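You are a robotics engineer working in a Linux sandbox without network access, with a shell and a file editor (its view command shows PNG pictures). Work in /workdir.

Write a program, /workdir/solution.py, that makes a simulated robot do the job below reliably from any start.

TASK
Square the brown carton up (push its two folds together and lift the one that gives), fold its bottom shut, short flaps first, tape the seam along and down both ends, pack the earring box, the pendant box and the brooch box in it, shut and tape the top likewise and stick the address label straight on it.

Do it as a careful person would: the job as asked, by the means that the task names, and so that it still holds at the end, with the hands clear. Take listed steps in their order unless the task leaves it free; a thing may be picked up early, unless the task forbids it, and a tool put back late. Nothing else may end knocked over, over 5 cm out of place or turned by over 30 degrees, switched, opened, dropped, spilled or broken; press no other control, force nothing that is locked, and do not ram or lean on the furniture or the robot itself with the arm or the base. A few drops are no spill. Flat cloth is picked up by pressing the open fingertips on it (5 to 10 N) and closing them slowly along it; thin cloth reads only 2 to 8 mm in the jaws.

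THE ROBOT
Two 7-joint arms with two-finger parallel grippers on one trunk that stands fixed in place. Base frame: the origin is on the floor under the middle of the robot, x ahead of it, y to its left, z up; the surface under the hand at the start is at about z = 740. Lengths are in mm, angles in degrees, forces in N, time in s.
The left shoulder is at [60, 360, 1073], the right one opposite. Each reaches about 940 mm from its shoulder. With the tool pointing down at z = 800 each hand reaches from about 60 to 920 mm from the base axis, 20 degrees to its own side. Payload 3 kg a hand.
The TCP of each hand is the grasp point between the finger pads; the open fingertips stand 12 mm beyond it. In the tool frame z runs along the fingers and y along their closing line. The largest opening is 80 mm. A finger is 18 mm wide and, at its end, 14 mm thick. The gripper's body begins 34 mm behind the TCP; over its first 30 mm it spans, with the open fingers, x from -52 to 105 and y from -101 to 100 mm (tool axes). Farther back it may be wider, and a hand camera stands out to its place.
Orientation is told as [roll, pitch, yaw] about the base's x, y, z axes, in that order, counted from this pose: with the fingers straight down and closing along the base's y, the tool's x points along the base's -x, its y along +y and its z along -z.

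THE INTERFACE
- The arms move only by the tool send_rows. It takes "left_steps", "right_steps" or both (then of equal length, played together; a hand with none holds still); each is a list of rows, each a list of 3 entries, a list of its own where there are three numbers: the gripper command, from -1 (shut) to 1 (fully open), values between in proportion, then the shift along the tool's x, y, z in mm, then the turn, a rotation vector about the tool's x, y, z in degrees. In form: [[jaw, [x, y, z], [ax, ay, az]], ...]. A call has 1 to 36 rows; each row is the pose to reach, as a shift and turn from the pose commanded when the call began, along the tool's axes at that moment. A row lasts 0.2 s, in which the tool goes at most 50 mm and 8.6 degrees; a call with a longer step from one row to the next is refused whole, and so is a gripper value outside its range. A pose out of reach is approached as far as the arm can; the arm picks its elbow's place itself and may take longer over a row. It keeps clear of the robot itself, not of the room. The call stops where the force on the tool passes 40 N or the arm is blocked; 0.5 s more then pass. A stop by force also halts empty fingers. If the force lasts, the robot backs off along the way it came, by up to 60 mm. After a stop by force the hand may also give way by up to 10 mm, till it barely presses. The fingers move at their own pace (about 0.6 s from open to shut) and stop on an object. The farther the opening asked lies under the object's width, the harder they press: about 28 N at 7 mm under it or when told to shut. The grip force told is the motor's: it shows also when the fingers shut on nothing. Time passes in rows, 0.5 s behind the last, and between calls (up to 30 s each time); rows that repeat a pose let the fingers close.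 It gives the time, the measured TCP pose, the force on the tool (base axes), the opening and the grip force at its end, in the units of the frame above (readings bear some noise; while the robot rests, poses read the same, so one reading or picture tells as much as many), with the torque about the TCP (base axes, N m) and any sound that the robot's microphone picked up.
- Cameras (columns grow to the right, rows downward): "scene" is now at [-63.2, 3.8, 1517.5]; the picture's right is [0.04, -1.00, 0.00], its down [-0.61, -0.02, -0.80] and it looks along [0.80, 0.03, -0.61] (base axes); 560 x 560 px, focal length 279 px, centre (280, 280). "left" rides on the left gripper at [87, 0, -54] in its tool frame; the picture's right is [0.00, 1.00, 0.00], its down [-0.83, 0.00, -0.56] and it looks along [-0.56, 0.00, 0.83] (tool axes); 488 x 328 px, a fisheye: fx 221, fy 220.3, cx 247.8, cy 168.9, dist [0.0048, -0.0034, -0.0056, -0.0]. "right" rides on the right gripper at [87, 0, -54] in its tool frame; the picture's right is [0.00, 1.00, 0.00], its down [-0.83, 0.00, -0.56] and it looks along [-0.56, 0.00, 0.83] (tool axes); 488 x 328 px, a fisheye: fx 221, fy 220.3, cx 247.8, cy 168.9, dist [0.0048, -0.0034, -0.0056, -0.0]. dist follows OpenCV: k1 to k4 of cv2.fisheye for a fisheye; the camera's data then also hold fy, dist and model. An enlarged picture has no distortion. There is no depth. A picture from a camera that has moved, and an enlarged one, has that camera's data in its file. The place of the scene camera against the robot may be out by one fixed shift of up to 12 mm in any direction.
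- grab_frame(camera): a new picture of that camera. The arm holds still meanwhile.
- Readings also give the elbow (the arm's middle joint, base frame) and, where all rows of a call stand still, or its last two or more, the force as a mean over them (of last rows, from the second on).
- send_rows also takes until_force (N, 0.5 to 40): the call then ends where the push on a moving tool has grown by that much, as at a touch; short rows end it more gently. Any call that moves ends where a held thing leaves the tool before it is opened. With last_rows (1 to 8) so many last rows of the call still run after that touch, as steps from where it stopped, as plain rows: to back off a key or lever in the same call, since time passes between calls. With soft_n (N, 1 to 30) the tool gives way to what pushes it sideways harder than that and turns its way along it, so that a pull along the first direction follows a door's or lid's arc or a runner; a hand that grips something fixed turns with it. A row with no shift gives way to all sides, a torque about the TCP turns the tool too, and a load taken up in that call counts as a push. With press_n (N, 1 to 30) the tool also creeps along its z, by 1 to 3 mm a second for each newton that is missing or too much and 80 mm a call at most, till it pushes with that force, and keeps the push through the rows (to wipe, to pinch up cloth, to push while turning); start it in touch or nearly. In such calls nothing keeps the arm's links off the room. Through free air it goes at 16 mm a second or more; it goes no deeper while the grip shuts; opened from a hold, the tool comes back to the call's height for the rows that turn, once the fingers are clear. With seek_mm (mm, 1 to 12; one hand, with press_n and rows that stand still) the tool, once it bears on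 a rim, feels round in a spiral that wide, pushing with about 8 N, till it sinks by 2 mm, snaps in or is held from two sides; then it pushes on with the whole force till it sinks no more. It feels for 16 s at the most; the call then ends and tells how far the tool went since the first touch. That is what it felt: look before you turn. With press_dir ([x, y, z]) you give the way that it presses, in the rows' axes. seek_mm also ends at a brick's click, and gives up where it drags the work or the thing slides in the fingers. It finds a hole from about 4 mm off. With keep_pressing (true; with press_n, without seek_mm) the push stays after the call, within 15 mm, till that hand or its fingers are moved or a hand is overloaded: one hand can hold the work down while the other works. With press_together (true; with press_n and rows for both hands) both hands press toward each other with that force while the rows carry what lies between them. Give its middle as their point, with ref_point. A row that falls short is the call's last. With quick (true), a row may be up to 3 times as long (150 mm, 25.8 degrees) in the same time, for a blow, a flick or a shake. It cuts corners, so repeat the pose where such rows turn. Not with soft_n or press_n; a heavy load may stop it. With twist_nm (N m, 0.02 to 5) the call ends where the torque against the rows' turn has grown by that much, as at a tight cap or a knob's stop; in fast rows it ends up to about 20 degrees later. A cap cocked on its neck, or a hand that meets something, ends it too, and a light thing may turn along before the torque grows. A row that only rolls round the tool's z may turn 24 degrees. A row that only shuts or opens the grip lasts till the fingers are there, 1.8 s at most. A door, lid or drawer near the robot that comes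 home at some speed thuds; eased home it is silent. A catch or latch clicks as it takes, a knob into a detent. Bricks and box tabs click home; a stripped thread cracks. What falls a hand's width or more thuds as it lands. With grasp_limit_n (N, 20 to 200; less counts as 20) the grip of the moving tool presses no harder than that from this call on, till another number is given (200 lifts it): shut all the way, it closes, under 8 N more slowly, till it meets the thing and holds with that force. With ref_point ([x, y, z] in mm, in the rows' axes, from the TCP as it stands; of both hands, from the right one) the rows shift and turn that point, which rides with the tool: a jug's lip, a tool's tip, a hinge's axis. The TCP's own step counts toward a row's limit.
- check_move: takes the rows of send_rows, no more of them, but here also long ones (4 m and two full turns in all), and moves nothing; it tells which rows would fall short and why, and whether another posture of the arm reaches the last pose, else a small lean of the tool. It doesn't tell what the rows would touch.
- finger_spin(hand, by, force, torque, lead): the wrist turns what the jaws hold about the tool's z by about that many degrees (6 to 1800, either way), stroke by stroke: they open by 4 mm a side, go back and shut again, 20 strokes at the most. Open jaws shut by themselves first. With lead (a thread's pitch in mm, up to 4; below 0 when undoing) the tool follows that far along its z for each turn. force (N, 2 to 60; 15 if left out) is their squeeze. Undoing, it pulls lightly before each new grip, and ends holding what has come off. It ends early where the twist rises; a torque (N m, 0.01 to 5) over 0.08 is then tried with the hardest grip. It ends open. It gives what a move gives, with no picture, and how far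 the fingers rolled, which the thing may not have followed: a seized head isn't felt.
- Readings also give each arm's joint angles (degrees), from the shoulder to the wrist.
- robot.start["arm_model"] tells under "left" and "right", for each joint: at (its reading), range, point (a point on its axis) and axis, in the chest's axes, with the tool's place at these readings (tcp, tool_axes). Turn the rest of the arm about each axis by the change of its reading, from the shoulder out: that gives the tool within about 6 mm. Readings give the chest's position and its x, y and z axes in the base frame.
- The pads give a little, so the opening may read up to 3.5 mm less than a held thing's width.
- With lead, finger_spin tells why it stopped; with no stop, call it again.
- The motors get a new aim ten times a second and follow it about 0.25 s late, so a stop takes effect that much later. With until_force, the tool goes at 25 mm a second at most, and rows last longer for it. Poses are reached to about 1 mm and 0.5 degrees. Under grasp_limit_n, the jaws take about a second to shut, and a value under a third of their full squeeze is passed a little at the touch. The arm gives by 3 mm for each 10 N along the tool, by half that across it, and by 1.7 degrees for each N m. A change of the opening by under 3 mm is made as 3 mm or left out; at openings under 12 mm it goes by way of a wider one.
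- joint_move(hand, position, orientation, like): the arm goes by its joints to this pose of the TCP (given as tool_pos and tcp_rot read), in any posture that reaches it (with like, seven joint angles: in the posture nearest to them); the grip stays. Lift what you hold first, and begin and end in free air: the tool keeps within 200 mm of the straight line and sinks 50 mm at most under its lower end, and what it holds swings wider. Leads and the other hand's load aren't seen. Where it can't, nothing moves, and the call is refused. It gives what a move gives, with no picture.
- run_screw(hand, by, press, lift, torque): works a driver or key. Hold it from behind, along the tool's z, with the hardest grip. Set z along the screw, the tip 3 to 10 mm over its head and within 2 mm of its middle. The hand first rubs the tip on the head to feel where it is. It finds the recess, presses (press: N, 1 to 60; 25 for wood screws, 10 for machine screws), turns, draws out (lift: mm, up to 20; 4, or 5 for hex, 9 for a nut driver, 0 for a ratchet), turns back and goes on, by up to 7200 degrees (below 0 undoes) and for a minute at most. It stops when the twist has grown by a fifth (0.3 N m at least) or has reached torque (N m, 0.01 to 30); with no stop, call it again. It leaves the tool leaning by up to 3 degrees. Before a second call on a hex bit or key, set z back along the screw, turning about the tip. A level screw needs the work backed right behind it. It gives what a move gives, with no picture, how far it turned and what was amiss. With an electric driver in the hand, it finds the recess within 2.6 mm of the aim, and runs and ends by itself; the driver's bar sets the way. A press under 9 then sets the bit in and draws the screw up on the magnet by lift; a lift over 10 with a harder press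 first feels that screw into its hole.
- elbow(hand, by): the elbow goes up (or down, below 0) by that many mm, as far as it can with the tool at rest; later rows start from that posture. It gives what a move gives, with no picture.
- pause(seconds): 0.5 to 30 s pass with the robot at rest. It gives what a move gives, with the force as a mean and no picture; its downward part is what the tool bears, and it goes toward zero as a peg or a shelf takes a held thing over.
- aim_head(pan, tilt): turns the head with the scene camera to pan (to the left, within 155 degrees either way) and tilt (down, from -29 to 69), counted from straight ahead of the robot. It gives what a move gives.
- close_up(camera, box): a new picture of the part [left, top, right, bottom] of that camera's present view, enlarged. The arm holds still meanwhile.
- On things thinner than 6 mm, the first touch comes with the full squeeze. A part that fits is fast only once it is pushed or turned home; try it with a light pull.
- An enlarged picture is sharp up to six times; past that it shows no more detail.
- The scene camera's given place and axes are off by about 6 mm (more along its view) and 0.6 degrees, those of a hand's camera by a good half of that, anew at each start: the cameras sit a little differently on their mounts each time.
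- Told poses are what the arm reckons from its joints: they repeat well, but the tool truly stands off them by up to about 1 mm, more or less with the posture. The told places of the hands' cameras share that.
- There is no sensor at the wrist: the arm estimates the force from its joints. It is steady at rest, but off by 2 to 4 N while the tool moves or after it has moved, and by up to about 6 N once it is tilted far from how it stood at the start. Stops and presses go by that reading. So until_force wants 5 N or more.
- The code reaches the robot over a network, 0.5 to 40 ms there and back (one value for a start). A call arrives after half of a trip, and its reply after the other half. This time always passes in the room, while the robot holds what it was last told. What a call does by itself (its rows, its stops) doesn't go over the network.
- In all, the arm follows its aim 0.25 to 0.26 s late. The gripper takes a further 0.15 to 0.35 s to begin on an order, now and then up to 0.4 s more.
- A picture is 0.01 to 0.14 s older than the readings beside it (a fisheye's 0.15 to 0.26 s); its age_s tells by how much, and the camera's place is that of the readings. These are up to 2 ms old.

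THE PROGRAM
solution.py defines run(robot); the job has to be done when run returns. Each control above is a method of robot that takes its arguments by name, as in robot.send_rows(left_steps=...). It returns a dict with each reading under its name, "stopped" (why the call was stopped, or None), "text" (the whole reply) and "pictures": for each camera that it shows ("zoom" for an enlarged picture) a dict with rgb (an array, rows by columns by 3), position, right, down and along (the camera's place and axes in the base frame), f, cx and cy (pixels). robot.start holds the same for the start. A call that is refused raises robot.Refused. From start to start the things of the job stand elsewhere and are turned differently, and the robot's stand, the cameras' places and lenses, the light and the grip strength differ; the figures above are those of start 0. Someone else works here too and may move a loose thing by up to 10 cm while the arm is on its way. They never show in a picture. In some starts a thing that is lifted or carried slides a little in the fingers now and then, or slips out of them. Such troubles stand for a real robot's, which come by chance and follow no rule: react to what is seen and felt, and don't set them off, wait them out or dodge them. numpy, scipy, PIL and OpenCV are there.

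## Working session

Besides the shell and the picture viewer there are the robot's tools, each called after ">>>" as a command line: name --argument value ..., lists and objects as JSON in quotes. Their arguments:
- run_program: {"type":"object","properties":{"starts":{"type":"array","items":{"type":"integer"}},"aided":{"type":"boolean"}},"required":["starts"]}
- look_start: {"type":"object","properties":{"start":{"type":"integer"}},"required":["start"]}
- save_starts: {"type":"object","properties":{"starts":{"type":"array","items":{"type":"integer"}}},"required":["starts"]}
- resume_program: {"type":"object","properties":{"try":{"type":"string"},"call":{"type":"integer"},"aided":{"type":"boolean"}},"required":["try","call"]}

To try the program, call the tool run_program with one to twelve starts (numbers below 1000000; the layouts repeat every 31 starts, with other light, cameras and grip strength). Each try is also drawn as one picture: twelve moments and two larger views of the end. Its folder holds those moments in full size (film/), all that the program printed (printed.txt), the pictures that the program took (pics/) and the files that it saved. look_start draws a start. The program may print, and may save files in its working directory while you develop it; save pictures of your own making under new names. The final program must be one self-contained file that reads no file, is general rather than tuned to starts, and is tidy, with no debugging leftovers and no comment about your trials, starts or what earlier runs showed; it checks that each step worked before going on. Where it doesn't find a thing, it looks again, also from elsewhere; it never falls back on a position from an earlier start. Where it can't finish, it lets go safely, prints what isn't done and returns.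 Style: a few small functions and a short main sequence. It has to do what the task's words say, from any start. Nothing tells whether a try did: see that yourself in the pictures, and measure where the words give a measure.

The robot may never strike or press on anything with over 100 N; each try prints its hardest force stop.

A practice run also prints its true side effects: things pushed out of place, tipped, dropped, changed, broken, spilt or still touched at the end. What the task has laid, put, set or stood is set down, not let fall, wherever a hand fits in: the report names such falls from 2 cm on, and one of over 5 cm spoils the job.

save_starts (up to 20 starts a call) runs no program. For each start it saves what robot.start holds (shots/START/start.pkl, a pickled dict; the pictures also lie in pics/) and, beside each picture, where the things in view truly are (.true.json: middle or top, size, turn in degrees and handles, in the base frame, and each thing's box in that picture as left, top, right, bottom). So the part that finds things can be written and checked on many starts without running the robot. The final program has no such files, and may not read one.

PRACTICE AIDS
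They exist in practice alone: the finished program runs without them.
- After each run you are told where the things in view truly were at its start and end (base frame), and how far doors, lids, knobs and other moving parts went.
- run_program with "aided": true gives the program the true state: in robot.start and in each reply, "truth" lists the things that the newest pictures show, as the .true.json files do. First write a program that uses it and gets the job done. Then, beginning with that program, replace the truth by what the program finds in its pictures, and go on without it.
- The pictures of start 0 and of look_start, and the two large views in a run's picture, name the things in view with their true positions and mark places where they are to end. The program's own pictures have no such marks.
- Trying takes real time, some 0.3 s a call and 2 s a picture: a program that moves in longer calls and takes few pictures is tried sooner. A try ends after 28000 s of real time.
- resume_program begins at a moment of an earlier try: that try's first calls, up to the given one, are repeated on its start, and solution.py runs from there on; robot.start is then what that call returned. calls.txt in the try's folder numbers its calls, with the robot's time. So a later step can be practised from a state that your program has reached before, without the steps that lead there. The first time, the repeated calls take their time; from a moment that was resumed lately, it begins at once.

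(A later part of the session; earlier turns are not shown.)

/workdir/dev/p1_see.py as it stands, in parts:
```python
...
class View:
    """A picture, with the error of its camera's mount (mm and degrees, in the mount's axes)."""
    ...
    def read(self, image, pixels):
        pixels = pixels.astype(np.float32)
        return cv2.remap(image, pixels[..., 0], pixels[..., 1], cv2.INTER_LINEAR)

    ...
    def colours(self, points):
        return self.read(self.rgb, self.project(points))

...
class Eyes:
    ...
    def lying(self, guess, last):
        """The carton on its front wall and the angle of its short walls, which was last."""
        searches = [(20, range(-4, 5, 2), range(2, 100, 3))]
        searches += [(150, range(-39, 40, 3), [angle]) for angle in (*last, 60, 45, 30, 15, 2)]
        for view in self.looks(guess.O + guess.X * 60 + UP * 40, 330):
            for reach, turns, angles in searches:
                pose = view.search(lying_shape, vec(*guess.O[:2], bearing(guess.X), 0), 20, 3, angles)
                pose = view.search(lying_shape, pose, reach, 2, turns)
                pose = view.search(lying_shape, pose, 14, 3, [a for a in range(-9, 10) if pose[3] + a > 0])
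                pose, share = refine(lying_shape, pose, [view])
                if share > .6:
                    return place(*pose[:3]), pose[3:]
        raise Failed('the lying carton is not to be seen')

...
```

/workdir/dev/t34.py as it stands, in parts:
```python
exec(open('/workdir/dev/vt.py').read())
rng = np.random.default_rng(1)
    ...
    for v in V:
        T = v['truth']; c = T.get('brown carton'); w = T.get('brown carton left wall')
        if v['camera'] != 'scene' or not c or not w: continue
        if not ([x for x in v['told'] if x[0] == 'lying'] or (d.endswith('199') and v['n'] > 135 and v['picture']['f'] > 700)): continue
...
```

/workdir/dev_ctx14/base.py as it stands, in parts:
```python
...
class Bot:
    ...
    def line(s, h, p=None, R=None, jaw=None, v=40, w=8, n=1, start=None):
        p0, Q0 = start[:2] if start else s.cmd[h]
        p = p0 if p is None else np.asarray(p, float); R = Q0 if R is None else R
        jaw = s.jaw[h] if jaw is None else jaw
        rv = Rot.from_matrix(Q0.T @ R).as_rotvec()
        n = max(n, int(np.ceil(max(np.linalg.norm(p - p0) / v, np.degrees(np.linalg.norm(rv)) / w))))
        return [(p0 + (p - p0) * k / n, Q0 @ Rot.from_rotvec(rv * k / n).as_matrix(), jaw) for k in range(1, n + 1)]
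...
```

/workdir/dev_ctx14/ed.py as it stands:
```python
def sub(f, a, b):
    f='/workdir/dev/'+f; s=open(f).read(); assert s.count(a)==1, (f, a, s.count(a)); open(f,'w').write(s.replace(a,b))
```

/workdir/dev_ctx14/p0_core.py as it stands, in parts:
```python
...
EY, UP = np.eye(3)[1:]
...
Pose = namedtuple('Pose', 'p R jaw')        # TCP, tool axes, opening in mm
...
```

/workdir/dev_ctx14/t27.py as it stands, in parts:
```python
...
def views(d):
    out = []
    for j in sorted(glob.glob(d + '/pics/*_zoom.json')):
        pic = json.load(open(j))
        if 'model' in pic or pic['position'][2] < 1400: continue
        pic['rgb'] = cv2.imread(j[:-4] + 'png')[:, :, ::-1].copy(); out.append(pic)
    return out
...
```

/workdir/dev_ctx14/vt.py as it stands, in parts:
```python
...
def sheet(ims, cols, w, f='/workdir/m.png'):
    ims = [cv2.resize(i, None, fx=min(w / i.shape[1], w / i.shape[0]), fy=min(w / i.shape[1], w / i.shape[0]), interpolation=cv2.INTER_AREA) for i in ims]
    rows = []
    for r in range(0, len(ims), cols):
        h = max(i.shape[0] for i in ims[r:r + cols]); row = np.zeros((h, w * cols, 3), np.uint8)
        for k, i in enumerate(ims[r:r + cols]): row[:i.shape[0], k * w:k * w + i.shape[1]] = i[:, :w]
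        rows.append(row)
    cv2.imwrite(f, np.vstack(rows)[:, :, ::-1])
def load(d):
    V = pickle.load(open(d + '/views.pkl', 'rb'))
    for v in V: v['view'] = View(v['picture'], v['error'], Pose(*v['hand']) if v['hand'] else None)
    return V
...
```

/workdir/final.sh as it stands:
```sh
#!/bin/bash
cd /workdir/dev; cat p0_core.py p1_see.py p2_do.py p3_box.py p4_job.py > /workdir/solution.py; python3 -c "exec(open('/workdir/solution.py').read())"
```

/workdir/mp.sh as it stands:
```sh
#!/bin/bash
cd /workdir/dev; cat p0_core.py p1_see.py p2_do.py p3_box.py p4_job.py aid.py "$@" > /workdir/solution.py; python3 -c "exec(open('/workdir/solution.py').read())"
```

```bash
cd /workdir && sed -i "s/w = T.get('brown carton left wall')/w = T.get('brown carton right wall')/; s/not c or not w: continue/not c or not w or v['n'] < 20: continue/" dev/t34.py && (python3 dev/t34.py far runs/086_start199 runs/086_start19[3-7] runs/086_start20[0-3] > /tmp/a.txt &  python3 dev/t34.py near runs/086_start2* runs/084_start17* > /tmp/b.txt; wait); cat /tmp/a.txt /tmp/b.txt
```

```text
086_start199 30 2.0 [ 0.2  1.   0.1 -0.1] [0.23, 0.85] 5s 
086_start199 124 24.3 [ 0.4  1.  -0.2 -0.1] [0.4, 0.34, 0.27, 0.3, 0.81] 13s 
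086_start199 144 47.8 [ 0.4  0.5 -0.1 -0.2] [0.29, 0.33, 0.89] 8s 
086_start193 30 2.0 [-0.1 -0.  -0.5  0. ] [0.28, 0.41, 0.23, 0.31, 0.41, 0.81] 19s 
086_start193 153 7.7 [ 0.6  0.9 -0.5 -0.1] [0.27, 0.31, 0.31, 0.35, 0.38, 0.83] 18s 
086_start193 163 25.3 [ 0.5  0.6  0.  -0.1] [0.2, 0.31, 0.29, 0.81] 11s 
086_start193 195 79.8 None [0.22, 0.24, 0.36, 0.27, 0.19, 0.37, 0.39] 23s BAD
086_start194 30 2.0 [ 1.3  0.3 -0.4 -0. ] [0.43, 0.44, 0.3, 0.28, 0.38, 0.88] 14s 
086_start194 148 25.6 [ 0.6  0.8 -0.6 -0.1] [0.29, 0.82] 5s 
086_start194 169 74.7 [ 1.5  5.3 -0.1 -1.8] [0.24, 0.36, 0.65] 7s 
086_start195 30 2.0 [ 1.4  1.3 -0.4 -0.1] [0.46, 0.22, 0.24, 0.3, 0.38, 0.89] 14s 
086_start195 472 79.3 None [0.18, 0.38, 0.55, 0.33, 0.27, 0.32, 0.38] 16s BAD
086_start196 30 2.0 [1.  0.7 0.1 0. ] [0.21, 0.27, 0.24, 0.3, 0.25, 0.77] 13s 
086_start196 117 8.5 [ 1.3  0.2 -0.  -0. ] [0.33, 0.83] 4s 
086_start196 127 25.1 [1.4 0.7 0.1 0.1] [0.18, 0.26, 0.28, 0.72] 9s 
086_start196 147 77.4 None [0.12, 0.2, 0.48, 0.33, 0.27, 0.31, 0.35] 15s BAD
086_start197 30 2.0 [ 0.9 -0.   0.2 -0.2] [0.31, 0.84] 4s 
086_start197 84 25.9 [ 0.4 -0.3  0.  -0.3] [0.18, 0.82] 4s 
086_start197 116 77.4 [-0.1  0.9 -0.5 -0.3] [0.26, 0.75] 5s 
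086_start200 30 2.0 [0.5 1.1 0.2 0.1] [0.32, 0.33, 0.33, 0.32, 0.31, 0.77] 14s 
086_start200 253 80.0 None [0.29, 0.59, 0.52, 0.37, 0.33, 0.35, 0.46] 15s BAD
086_start202 30 2.0 [ 0.4  1.1  0.2 -0. ] [0.37, 0.79] 4s 
086_start202 174 21.5 [ 0.7  1.3 -0.2 -0.1] [0.22, 0.3, 0.32, 0.29, 0.8] 11s 
086_start202 194 48.2 [ 1.1  0.7 -0.   0. ] [0.47, 0.88] 5s 
086_start202 214 76.6 [ 1.3  4.1 -0.3 -1.2] [0.19, 0.64] 5s 
086_start203 30 2.0 [-0.1  0.5 -0.7 -0.1] [0.25, 0.47, 0.24, 0.24, 0.47, 0.48, 0.86] 14s 
086_start203 123 24.9 [-0.2  1.1 -0.2 -0.2] [0.22, 0.28, 0.28, 0.81] 9s 
086_start203 143 40.0 [ 0.2  1.1 -0.2 -0.2] [0.29, 0.83] 4s 
086_start203 163 76.9 None [0.34, 0.33, 0.47, 0.32, 0.3, 0.35, 0.38] 15s BAD
086_start200 30 2.0 [0.5 1.1 0.2 0. ] [0.76] 2s 
086_start200 253 80.0 [ 0.8  1.7 -0.4 -0. ] [0.79] 3s 
086_start202 30 2.0 [ 0.4  1.1  0.2 -0. ] [0.79] 2s 
086_start202 174 21.5 [ 0.7  1.3 -0.2 -0.1] [0.79] 2s 
086_start202 194 48.2 [ 1.1  0.7 -0.   0. ] [0.88] 3s 
086_start202 214 76.6 [ 0.8  1.2 -0.3 -0. ] [0.8] 2s 
086_start203 30 2.0 [-0.1  0.5 -0.7 -0.1] [0.86] 3s 
086_start203 123 24.9 [-0.1  1.1 -0.2 -0.2] [0.81] 3s 
086_start203 143 40.0 [ 0.2  1.1 -0.2 -0.2] [0.83] 2s 
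086_start203 163 76.9 [ 0.8  1.3 -0.5  0.1] [0.62] 2s 
086_start204 30 2.0 [ 1.6 -0.1  0.1 -0. ] [0.84] 2s 
086_start204 207 77.5 [ 0.7  0.6 -0.4  0. ] [0.75] 2s 
086_start205 30 2.0 [ 1.7  0.1 -1.  -0.1] [0.89] 2s 
086_start205 73 25.8 [ 0.8 -0.3 -0.7 -0.2] [0.81] 2s 
086_start205 107 77.2 [ 0.8  0.5 -0.2 -0. ] [0.71] 3s 
086_start206 30 2.0 [ 0.2 -0.9 -0.5  0.1] [0.81] 2s 
086_start206 151 25.3 [-0.1 -0.2 -0.9 -0.1] [0.81] 2s 
086_start206 171 40.2 [ 1.9  0.  -1.1 -0.2] [0.83] 2s 
086_start206 190 77.3 [ 1.8 -0.9 -0.9 -0. ] [0.75] 2s 
084_start171 30 2.0 [ 0.5 -0.3  0.1 -0. ] [0.79] 2s 
084_start171 252 77.8 [ 1.1 -0.4 -0.4 -0. ] [0.77] 2s 
084_start172 30 2.0 [ 1.   0.5 -1.1 -0.1] [0.84] 2s 
084_start172 134 25.0 [ 1.6  1.6 -1.  -0.2] [0.79] 3s 
084_start172 153 76.5 [ 1.7  1.5 -0.5  0.1] [0.72] 2s 
084_start173 31 2.0 [ 1.2 -0.4 -0.1 -0.1] [0.85] 2s 
084_start173 155 25.7 [ 1.3  0.4  0.  -0.2] [0.8] 3s 
084_start173 174 80.5 [ 0.5  0.9 -0.3  0. ] [0.73] 2s 
084_start174 30 2.0 [ 0.6  0.8 -0.6 -0. ] [0.85] 2s 
084_start174 72 24.6 [ 0.4  0.2  0.1 -0.1] [0.78] 2s 
084_start174 93 77.6 [ 0.1  0.1 -0.1  0.2] [0.69] 2s 
084_start175 34 2.0 [0.5 0.7 0.5 0.1] [0.84] 3s 
084_start175 144 25.7 [ 0.6  0.6  0.6 -0.1] [0.81] 2s 
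084_start175 175 80.6 [0.  0.7 0.3 0. ] [0.76] 2s 
084_start176 30 2.0 [-0.4  0.1 -0.7  0.1] [0.87] 2s 
084_start176 104 25.6 [-0.4 -0.2 -0.2 -0.1] [0.82] 2s 
084_start176 123 77.8 [-0.6  0.3 -0.5 -0.1] [0.81] 2s 
084_start177 30 2.0 [ 0.1  0.5 -0.1 -0. ] [0.81] 2s 
084_start177 144 25.7 [ 0.4  1.  -0.5 -0.1] [0.81] 2s 
084_start177 163 76.6 [ 0.1  0.8  0.3 -0. ] [0.79] 2s 
084_start178 30 2.0 [ 0.2  0.8 -0.1 -0.1] [0.75] 2s 
084_start178 251 78.4 [ 0.5  1.3 -0.4 -0. ] [0.79] 2s 
084_start179 30 2.0 [ 1.5  0.1 -0.9 -0.1] [0.84] 2s 
084_start179 116 25.9 [ 0.9  0.8 -0.5 -0.2] [0.78] 2s 
084_start179 136 76.7 [ 0.3  1.2 -0.1 -0. ] [0.72] 2s 
```

```bash
cd /workdir && python3 - <<'E'
exec(open('/workdir/dev/ed.py').read())
sub('p1_see.py', "(*last, 60, 45, 30, 15, 2)", "(*last, *range(77, 0, -15))")
E
grep "see #163" runs/086_start203/log.txt; grep -h " s lying" runs/08[346]_*/log.txt | awk '{print}' | grep -o "\] [0-9.,]* err" | awk '{print $2}' | awk -F, '{print $NF}' | sort | uniq -c | head -12; (python3 dev/t34.py far runs/086_start19[356] > /tmp/a.txt &  python3 dev/t34.py far runs/086_start20[035] > /tmp/b.txt; wait); cat /tmp/a.txt /tmp/b.txt
```

```text
   see #163 s lying [638 -68 -96  77] 0.62 err [ 0.8  1.3 -0.5]
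      1 0.62
      1 0.64
      1 0.65
      2 0.66
      2 0.67
      2 0.69
      2 0.70
      5 0.71
      8 0.72
     17 0.73
     10 0.74
     18 0.75
086_start193 30 2.0 [-0.1 -0.1 -0.5  0. ] [0.37, 0.81] 6s 
086_start193 153 7.7 [ 0.6  0.9 -0.5 -0.1] [0.37, 0.83] 6s 
086_start193 163 25.3 [ 0.5  0.6  0.  -0.1] [0.19, 0.34, 0.29, 0.29, 0.4, 0.81] 17s 
086_start193 195 79.8 [ 0.6  1.4 -0.6  0.1] [0.14, 0.28, 0.7] 11s 
086_start195 30 2.0 [ 1.3  1.3 -0.4 -0.1] [0.46, 0.23, 0.24, 0.23, 0.28, 0.3, 0.89] 23s 
086_start195 472 79.3 [ 0.4  1.3 -0.3  0.1] [0.22, 0.35, 0.73] 10s 
086_start196 30 2.0 [1.  0.7 0.1 0. ] [0.21, 0.33, 0.24, 0.23, 0.25, 0.27, 0.76] 24s 
086_start196 117 8.5 [ 1.3  0.2 -0.  -0. ] [0.22, 0.83] 5s 
086_start196 127 25.1 [ 1.9  0.7  0.1 -0.2] [0.21, 0.8] 5s 
086_start196 147 77.4 [ 1.5  0.2  0.2 -0. ] [0.29, 0.3, 0.72] 7s 
086_start200 30 2.0 [0.5 1.1 0.2 0. ] [0.23, 0.76] 6s 
086_start200 253 80.0 [ 0.8  1.7 -0.4 -0. ] [0.16, 0.43, 0.79] 8s 
086_start203 30 2.0 [-0.1  0.5 -0.7 -0.1] [0.36, 0.86] 6s 
086_start203 123 24.9 [-0.1  1.1 -0.2 -0.2] [0.58, 0.81] 7s 
086_start203 143 40.0 [ 0.2  1.1 -0.2 -0.2] [0.3, 0.27, 0.28, 0.27, 0.83] 17s 
086_start203 163 76.9 [ 0.8  1.3 -0.5  0.1] [0.27, 0.4, 0.62] 10s 
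086_start205 30 2.0 [-4.4  1.3 -0.8  2.2] [0.31, 0.44, 0.24, 0.22, 0.31, 0.39, 0.64] 23s 
086_start205 73 25.8 [ 0.8 -0.3 -0.7 -0.2] [0.29, 0.81] 6s 
086_start205 107 77.2 [ 0.8  0.5 -0.2 -0. ] [0.26, 0.37, 0.71] 10s 
```

```bash
cd /workdir && python3 - <<'E'
exec(open('/workdir/dev/vt.py').read())
ims=[]
for d in sorted(glob.glob('runs/086_*')):
    V=[v for v in pickle.load(open(d+'/views.pkl','rb')) if 'far' in v]
    if not V: continue
    v=V[0]; view=View(v['picture'],v['error'],Pose(*v['hand'])); O,X,Y=v['far']
    u,w=np.meshgrid(np.arange(-90,90,.75),np.arange(-10,115,.75))
    P=O+UP*2+X*113.5+Y*u[...,None]-UP*w[...,None]
    im=view.colours(P).astype(np.uint8).copy()
    for k in (50,): cv2.line(im,(0,int((k+10)/.75)),(60,int((k+10)/.75)),(0,255,0),1)
    cv2.putText(im,d[-3:],(2,12),0,.45,(255,255,255),1); ims.append(im)
sheet(ims,4,280)
E
```

```text
(no output)
```

View /workdir/m.png

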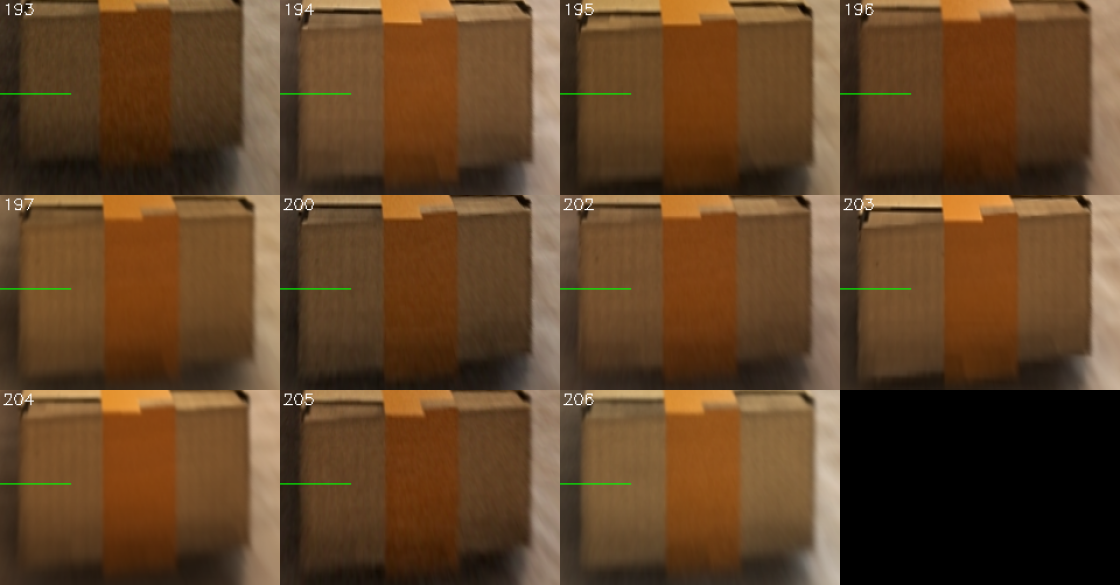

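```bash
cd /workdir && n=0; for r in runs/06[0-9]_* runs/07[0-9]_* runs/08[0-6]_*; do [ -f $r/log.txt ] && [ $(grep -c "^==" $r/log.txt) -gt 8 ] && n=$((n+1)) && grep -H "held thing left" $r/log.txt | grep -v TROUBLE | sed 's|runs/||; s|/log.txt:| |' | sed -E 's/ [BFLR][tbw]=[-0-9]+//g' | cut -c1-235; done; echo $n runs
```

```text
060_start45 #325 pack:8 lF[2 -2 2]w43 rF[1 0 0]w79 bro:668,-94,792/-92/90 ear:579,-93,759/179/0 pen:578,-93,788/-91/0 bro:619,159,756/-129/0 add:827,145,815/-107/0  STOP stopped in row 6 (left hand): the held thing left the tool; the c
060_start60 #1668 put_down:2 lF[-1 1 0]w50 rF[-1 -3 0]w78 bro:627,-141,742/-90/0 ear:672,292,755/-49/0 pen:755,78,754/46/0 bro:588,360,756/0/0 add:857,222,815/-80/0  STOP stopped in row 5 (left hand): the held thing left the tool; the 
060_start80 #239 pack:8 lF[1 2 -2]w49 rF[1 -2 0]w79 bro:673,-90,792/-91/90 ear:587,160,755/-90/0 pen:678,160,754/90/0 bro:769,160,756/0/0 add:856,11,815/-83/0  STOP stopped in row 5 (left hand): the held thing left the tool; the comman
061_start101 #98 put_down:2 lF[1 0 -1]w50 rF[0 0 0]w80 bro:743,-186,742/-96/0 ear:611,20,755/178/0 pen:630,181,754/76/0 bro:747,81,756/140/0 add:869,86,815/-76/0  STOP stopped in row 5 (left hand): the held thing left the tool; the com
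061_start102 #383 put_down:2 lF[-2 2 -2]w80 rF[4 -4 2]w53 bro:739,-160,742/-114/0 ear:652,160,755/89/0 pen:595,260,754/-90/0 bro:740,68,756/-154/0 add:747,199,815/-79/0 HEARD thud STOP stopped in row 9 (right hand): the held thing left
061_start122 #302 lower_in:7 lF[0 -1 0]w49 rF[0 -1 -1]w80 bro:672,-88,792/-91/90 ear:563,98,755/-15/180 pen:598,360,754/-90/0 bro:727,360,756/135/0 add:857,222,815/-80/0 HEARD thud STOP stopped in row 14 (left hand): the held thing lef
061_start93 #162 tape_seam:6 lF[-2 -2 8]w32 rF[3 0 -1]w0 bro:647,-96,866/174/90 ear:585,260,755/180/0 pen:721,157,754/-142/0 bro:675,249,756/178/0 add:804,21,815/-90/0 HEARD thud STOP stopped in row 28 (right hand): the held thing left
072_start106 #192 tape_seam:6 lF[-3 2 5]w29 rF[-2 0 -2]w0g34 bro:641,-75,866/175/90 ear:584,309,755/90/0 pen:567,192,754/3/0 bro:654,311,756/180/0 add:840,135,815/-90/0  STOP stopped in row 32 (right hand): the held thing left the tool
072_start112 #244 pack:8 lF[2 1 -1]w50g0 rF[-1 0 1]w80 bro:667,-92,792/-92/90 ear:581,-91,759/-3/1 pen:627,235,754/-95/0 bro:585,345,756/-108/0 add:801,240,815/-79/0 HEARD thud STOP stopped in row 8 (left hand): the held thing left the
072_start112 #261 pack:8 lF[2 1 -1]w50g0 rF[-2 0 0]w80 bro:667,-92,792/-92/90 ear:581,-91,759/-3/1 pen:622,236,754/-94/0 bro:585,345,756/-108/0 add:801,240,815/-79/0 HEARD thud STOP stopped in row 6 (left hand): the held thing left the
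072_start116 #167 put_down:2 lF[1 -1 -1]w80 rF[2 -3 0]w43g0 bro:705,-203,742/-77/0 ear:637,262,755/0/0 pen:715,261,754/-90/0 bro:840,-49,756/14/0 add:838,142,815/-83/0  STOP stopped in row 6 (right hand): the held thing left the tool; 
072_start117 #356 tape:9 lF[-1 0 0]w78 rF[2 0 1]w0g25 bro:631,-223,792/176/90 ear:633,-136,759/177/0 pen:633,-137,788/177/0 bro:633,-137,818/-93/0 add:840,135,815/-90/0 red:738,-533,769/18/0  STOP stopped in row 4 (right hand): the hel
072_start118 #140 put_down:2 lF[0 0 1]w41g0 rF[0 -1 -1]w80 bro:698,-102,742/-77/0 ear:682,225,755/-7/0 pen:688,338,754/-88/0 bro:744,171,756/0/0 add:828,275,815/-69/0 red:767,-522,769/7/0  STOP stopped in row 23 (left hand): the held t
079_start124 #269 lower_in:7 lF[-1 -3 1]w43g0 rF[-2 0 -1]w80 bro:670,-88,792/-92/90 ear:584,-88,759/177/0 pen:584,-88,788/-93/0 bro:648,128,756/-175/0 add:804,21,815/-90/0 HEARD thud STOP stopped in row 8 (left hand): the held thing le
079_start124 #373 tape_seam:6 lF[-1 -1 6]w29 rF[-2 -2 1]w0g27 bro:633,-244,792/175/90 ear:638,-161,759/84/0 pen:637,-162,788/174/0 bro:637,-160,818/-95/0 add:804,21,815/-90/0  STOP stopped in row 20 (right hand): the held thing left th
079_start147 #165 take:6 lF[3 -1 4]w42g1 rF[-2 1 -1]w80 bro:705,-203,742/-77/0 ear:633,264,755/0/0 pen:713,263,754/-90/0 bro:848,-31,756/1/0 add:838,142,815/-83/0  STOP stopped in row 2 (left hand): the held thing left the tool; the co
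079_start147 #437 hold_gun_aside:1 lF[-1 0 0]w80 rF[-1 2 -1]w0g17 bro:669,-212,792/168/90 ear:686,-127,759/78/0 pen:686,-127,788/-12/0 bro:686,-128,818/78/0 add:838,142,815/-83/0 red:784,-652,769/19/0  STOP stopped in row 8 (right hand
084_start172 #374 put_down:2 lF[1 -2 -1]w80 rF[0 0 1]w0g24 bro:633,-212,792/175/90 ear:639,-130,759/-4/0 pen:639,-129,788/-5/0 bro:639,-130,818/-95/0 add:812,129,815/-77/0 red:789,-509,769/5/0   STOP stopped in row 12 (right hand): the
084_start172 #430 lay_gun_down:1 lF[0 -1 0]w80 rF[0 -1 0]w0g24 bro:635,-211,792/175/90 ear:641,-129,758/-4/0 pen:641,-128,787/-5/0 bro:641,-129,817/-95/0 add:640,-98,845/-96/0 red:781,-518,769/7/0   STOP stopped in row 4 (right hand): 
084_start178 #174 put_down:2 lF[2 -3 2]w42g0 rF[0 -2 1]w80 bro:705,-203,742/-77/0 ear:632,263,755/90/0 pen:714,263,754/90/0 bro:844,-23,756/5/0 add:838,142,815/-83/0  HEARD thud STOP stopped in row 7 (left hand): the held thing left th
084_start179 #203 put_down:2 lF[-1 -1 -1]w80 rF[0 0 0]w0g26 bro:645,-72,866/175/90 ear:585,310,755/-180/0 pen:806,299,754/0/0 bro:719,265,756/83/0 add:840,135,815/-90/0 red:752,-559,769/14/0   STOP stopped in row 11 (right hand): the h
084_start179 #275 pack:8 lF[-1 -2 2]w48g0 rF[-1 -1 -1]w78 bro:670,-90,792/-92/90 ear:584,-89,759/-2/0 pen:809,302,754/4/0 bro:719,265,756/83/0 add:840,135,815/-90/0 red:752,-559,769/14/0   STOP stopped in row 5 (left hand): the held th
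084_start179 #310 pack:8 lF[0 -2 -1]w43g0 rF[0 1 0]w78 bro:670,-90,792/-92/90 ear:584,-89,759/-2/0 pen:583,-89,788/88/0 bro:719,265,756/82/0 add:840,135,815/-90/0 red:752,-559,769/14/0  HEARD thud STOP stopped in row 8 (left hand): the
084_start180 #299 put_down:2 lF[0 0 1]w43g0 rF[0 0 0]w80 bro:698,-102,742/-77/0 ear:682,225,755/-7/0 pen:688,338,754/-88/0 bro:795,145,756/75/0 add:828,275,815/-69/0 red:767,-522,769/7/0   STOP stopped in row 6 (left hand): the held th
084_start180 #518 pack:8 lF[-1 2 0]w48g0 rF[2 -2 1]w80 bro:719,-23,792/-92/90 ear:632,-23,759/-3/0 pen:686,333,754/-83/0 bro:624,269,756/90/0 add:828,275,815/-69/0 red:772,-522,769/7/0   STOP stopped in row 4 (left hand): the held thin
086_start200 #301 bring_gun:8 lF[-2 1 6]w32 rF[0 1 -1]w0g15 bro:643,-98,866/174/90 ear:586,264,755/0/0 pen:676,264,754/90/0 bro:623,157,756/-129/0 add:827,145,815/-107/0 red:759,-552,769/-6/0   STOP stopped in row 6 (right hand): the h
086_start204 #149 put_down:2 lF[0 1 0]w42g0 rF[-1 0 1]w80 bro:730,-295,742/-95/0 ear:584,162,755/-90/0 pen:665,163,754/90/0 bro:755,163,756/0/0 add:856,11,815/-83/0 red:754,-677,769/0/0  HEARD thud STOP stopped in row 16 (left hand): t
086_start206 #290 bring_gun:8 lF[1 0 3]w31 rF[0 0 0]w0g32 bro:649,-98,866/173/90 ear:777,260,755/0/0 pen:597,261,754/90/0 bro:686,261,756/-180/0 add:841,148,815/-83/0 red:717,-559,769/-9/0   STOP stopped in row 6 (right hand): the held
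086_start206 #385 lower_in:7 lF[0 1 3]w49g0 rF[-2 1 1]w78 bro:672,-89,792/-92/90 ear:700,122,755/-37/0 pen:597,261,754/90/0 bro:686,261,756/-180/0 add:841,148,815/-83/0  HEARD thud STOP stopped in row 10 (left hand): the held thing lef
82 runs
```

```bash
cd /workdir && ./mp.sh
```

```text
(no output)
```

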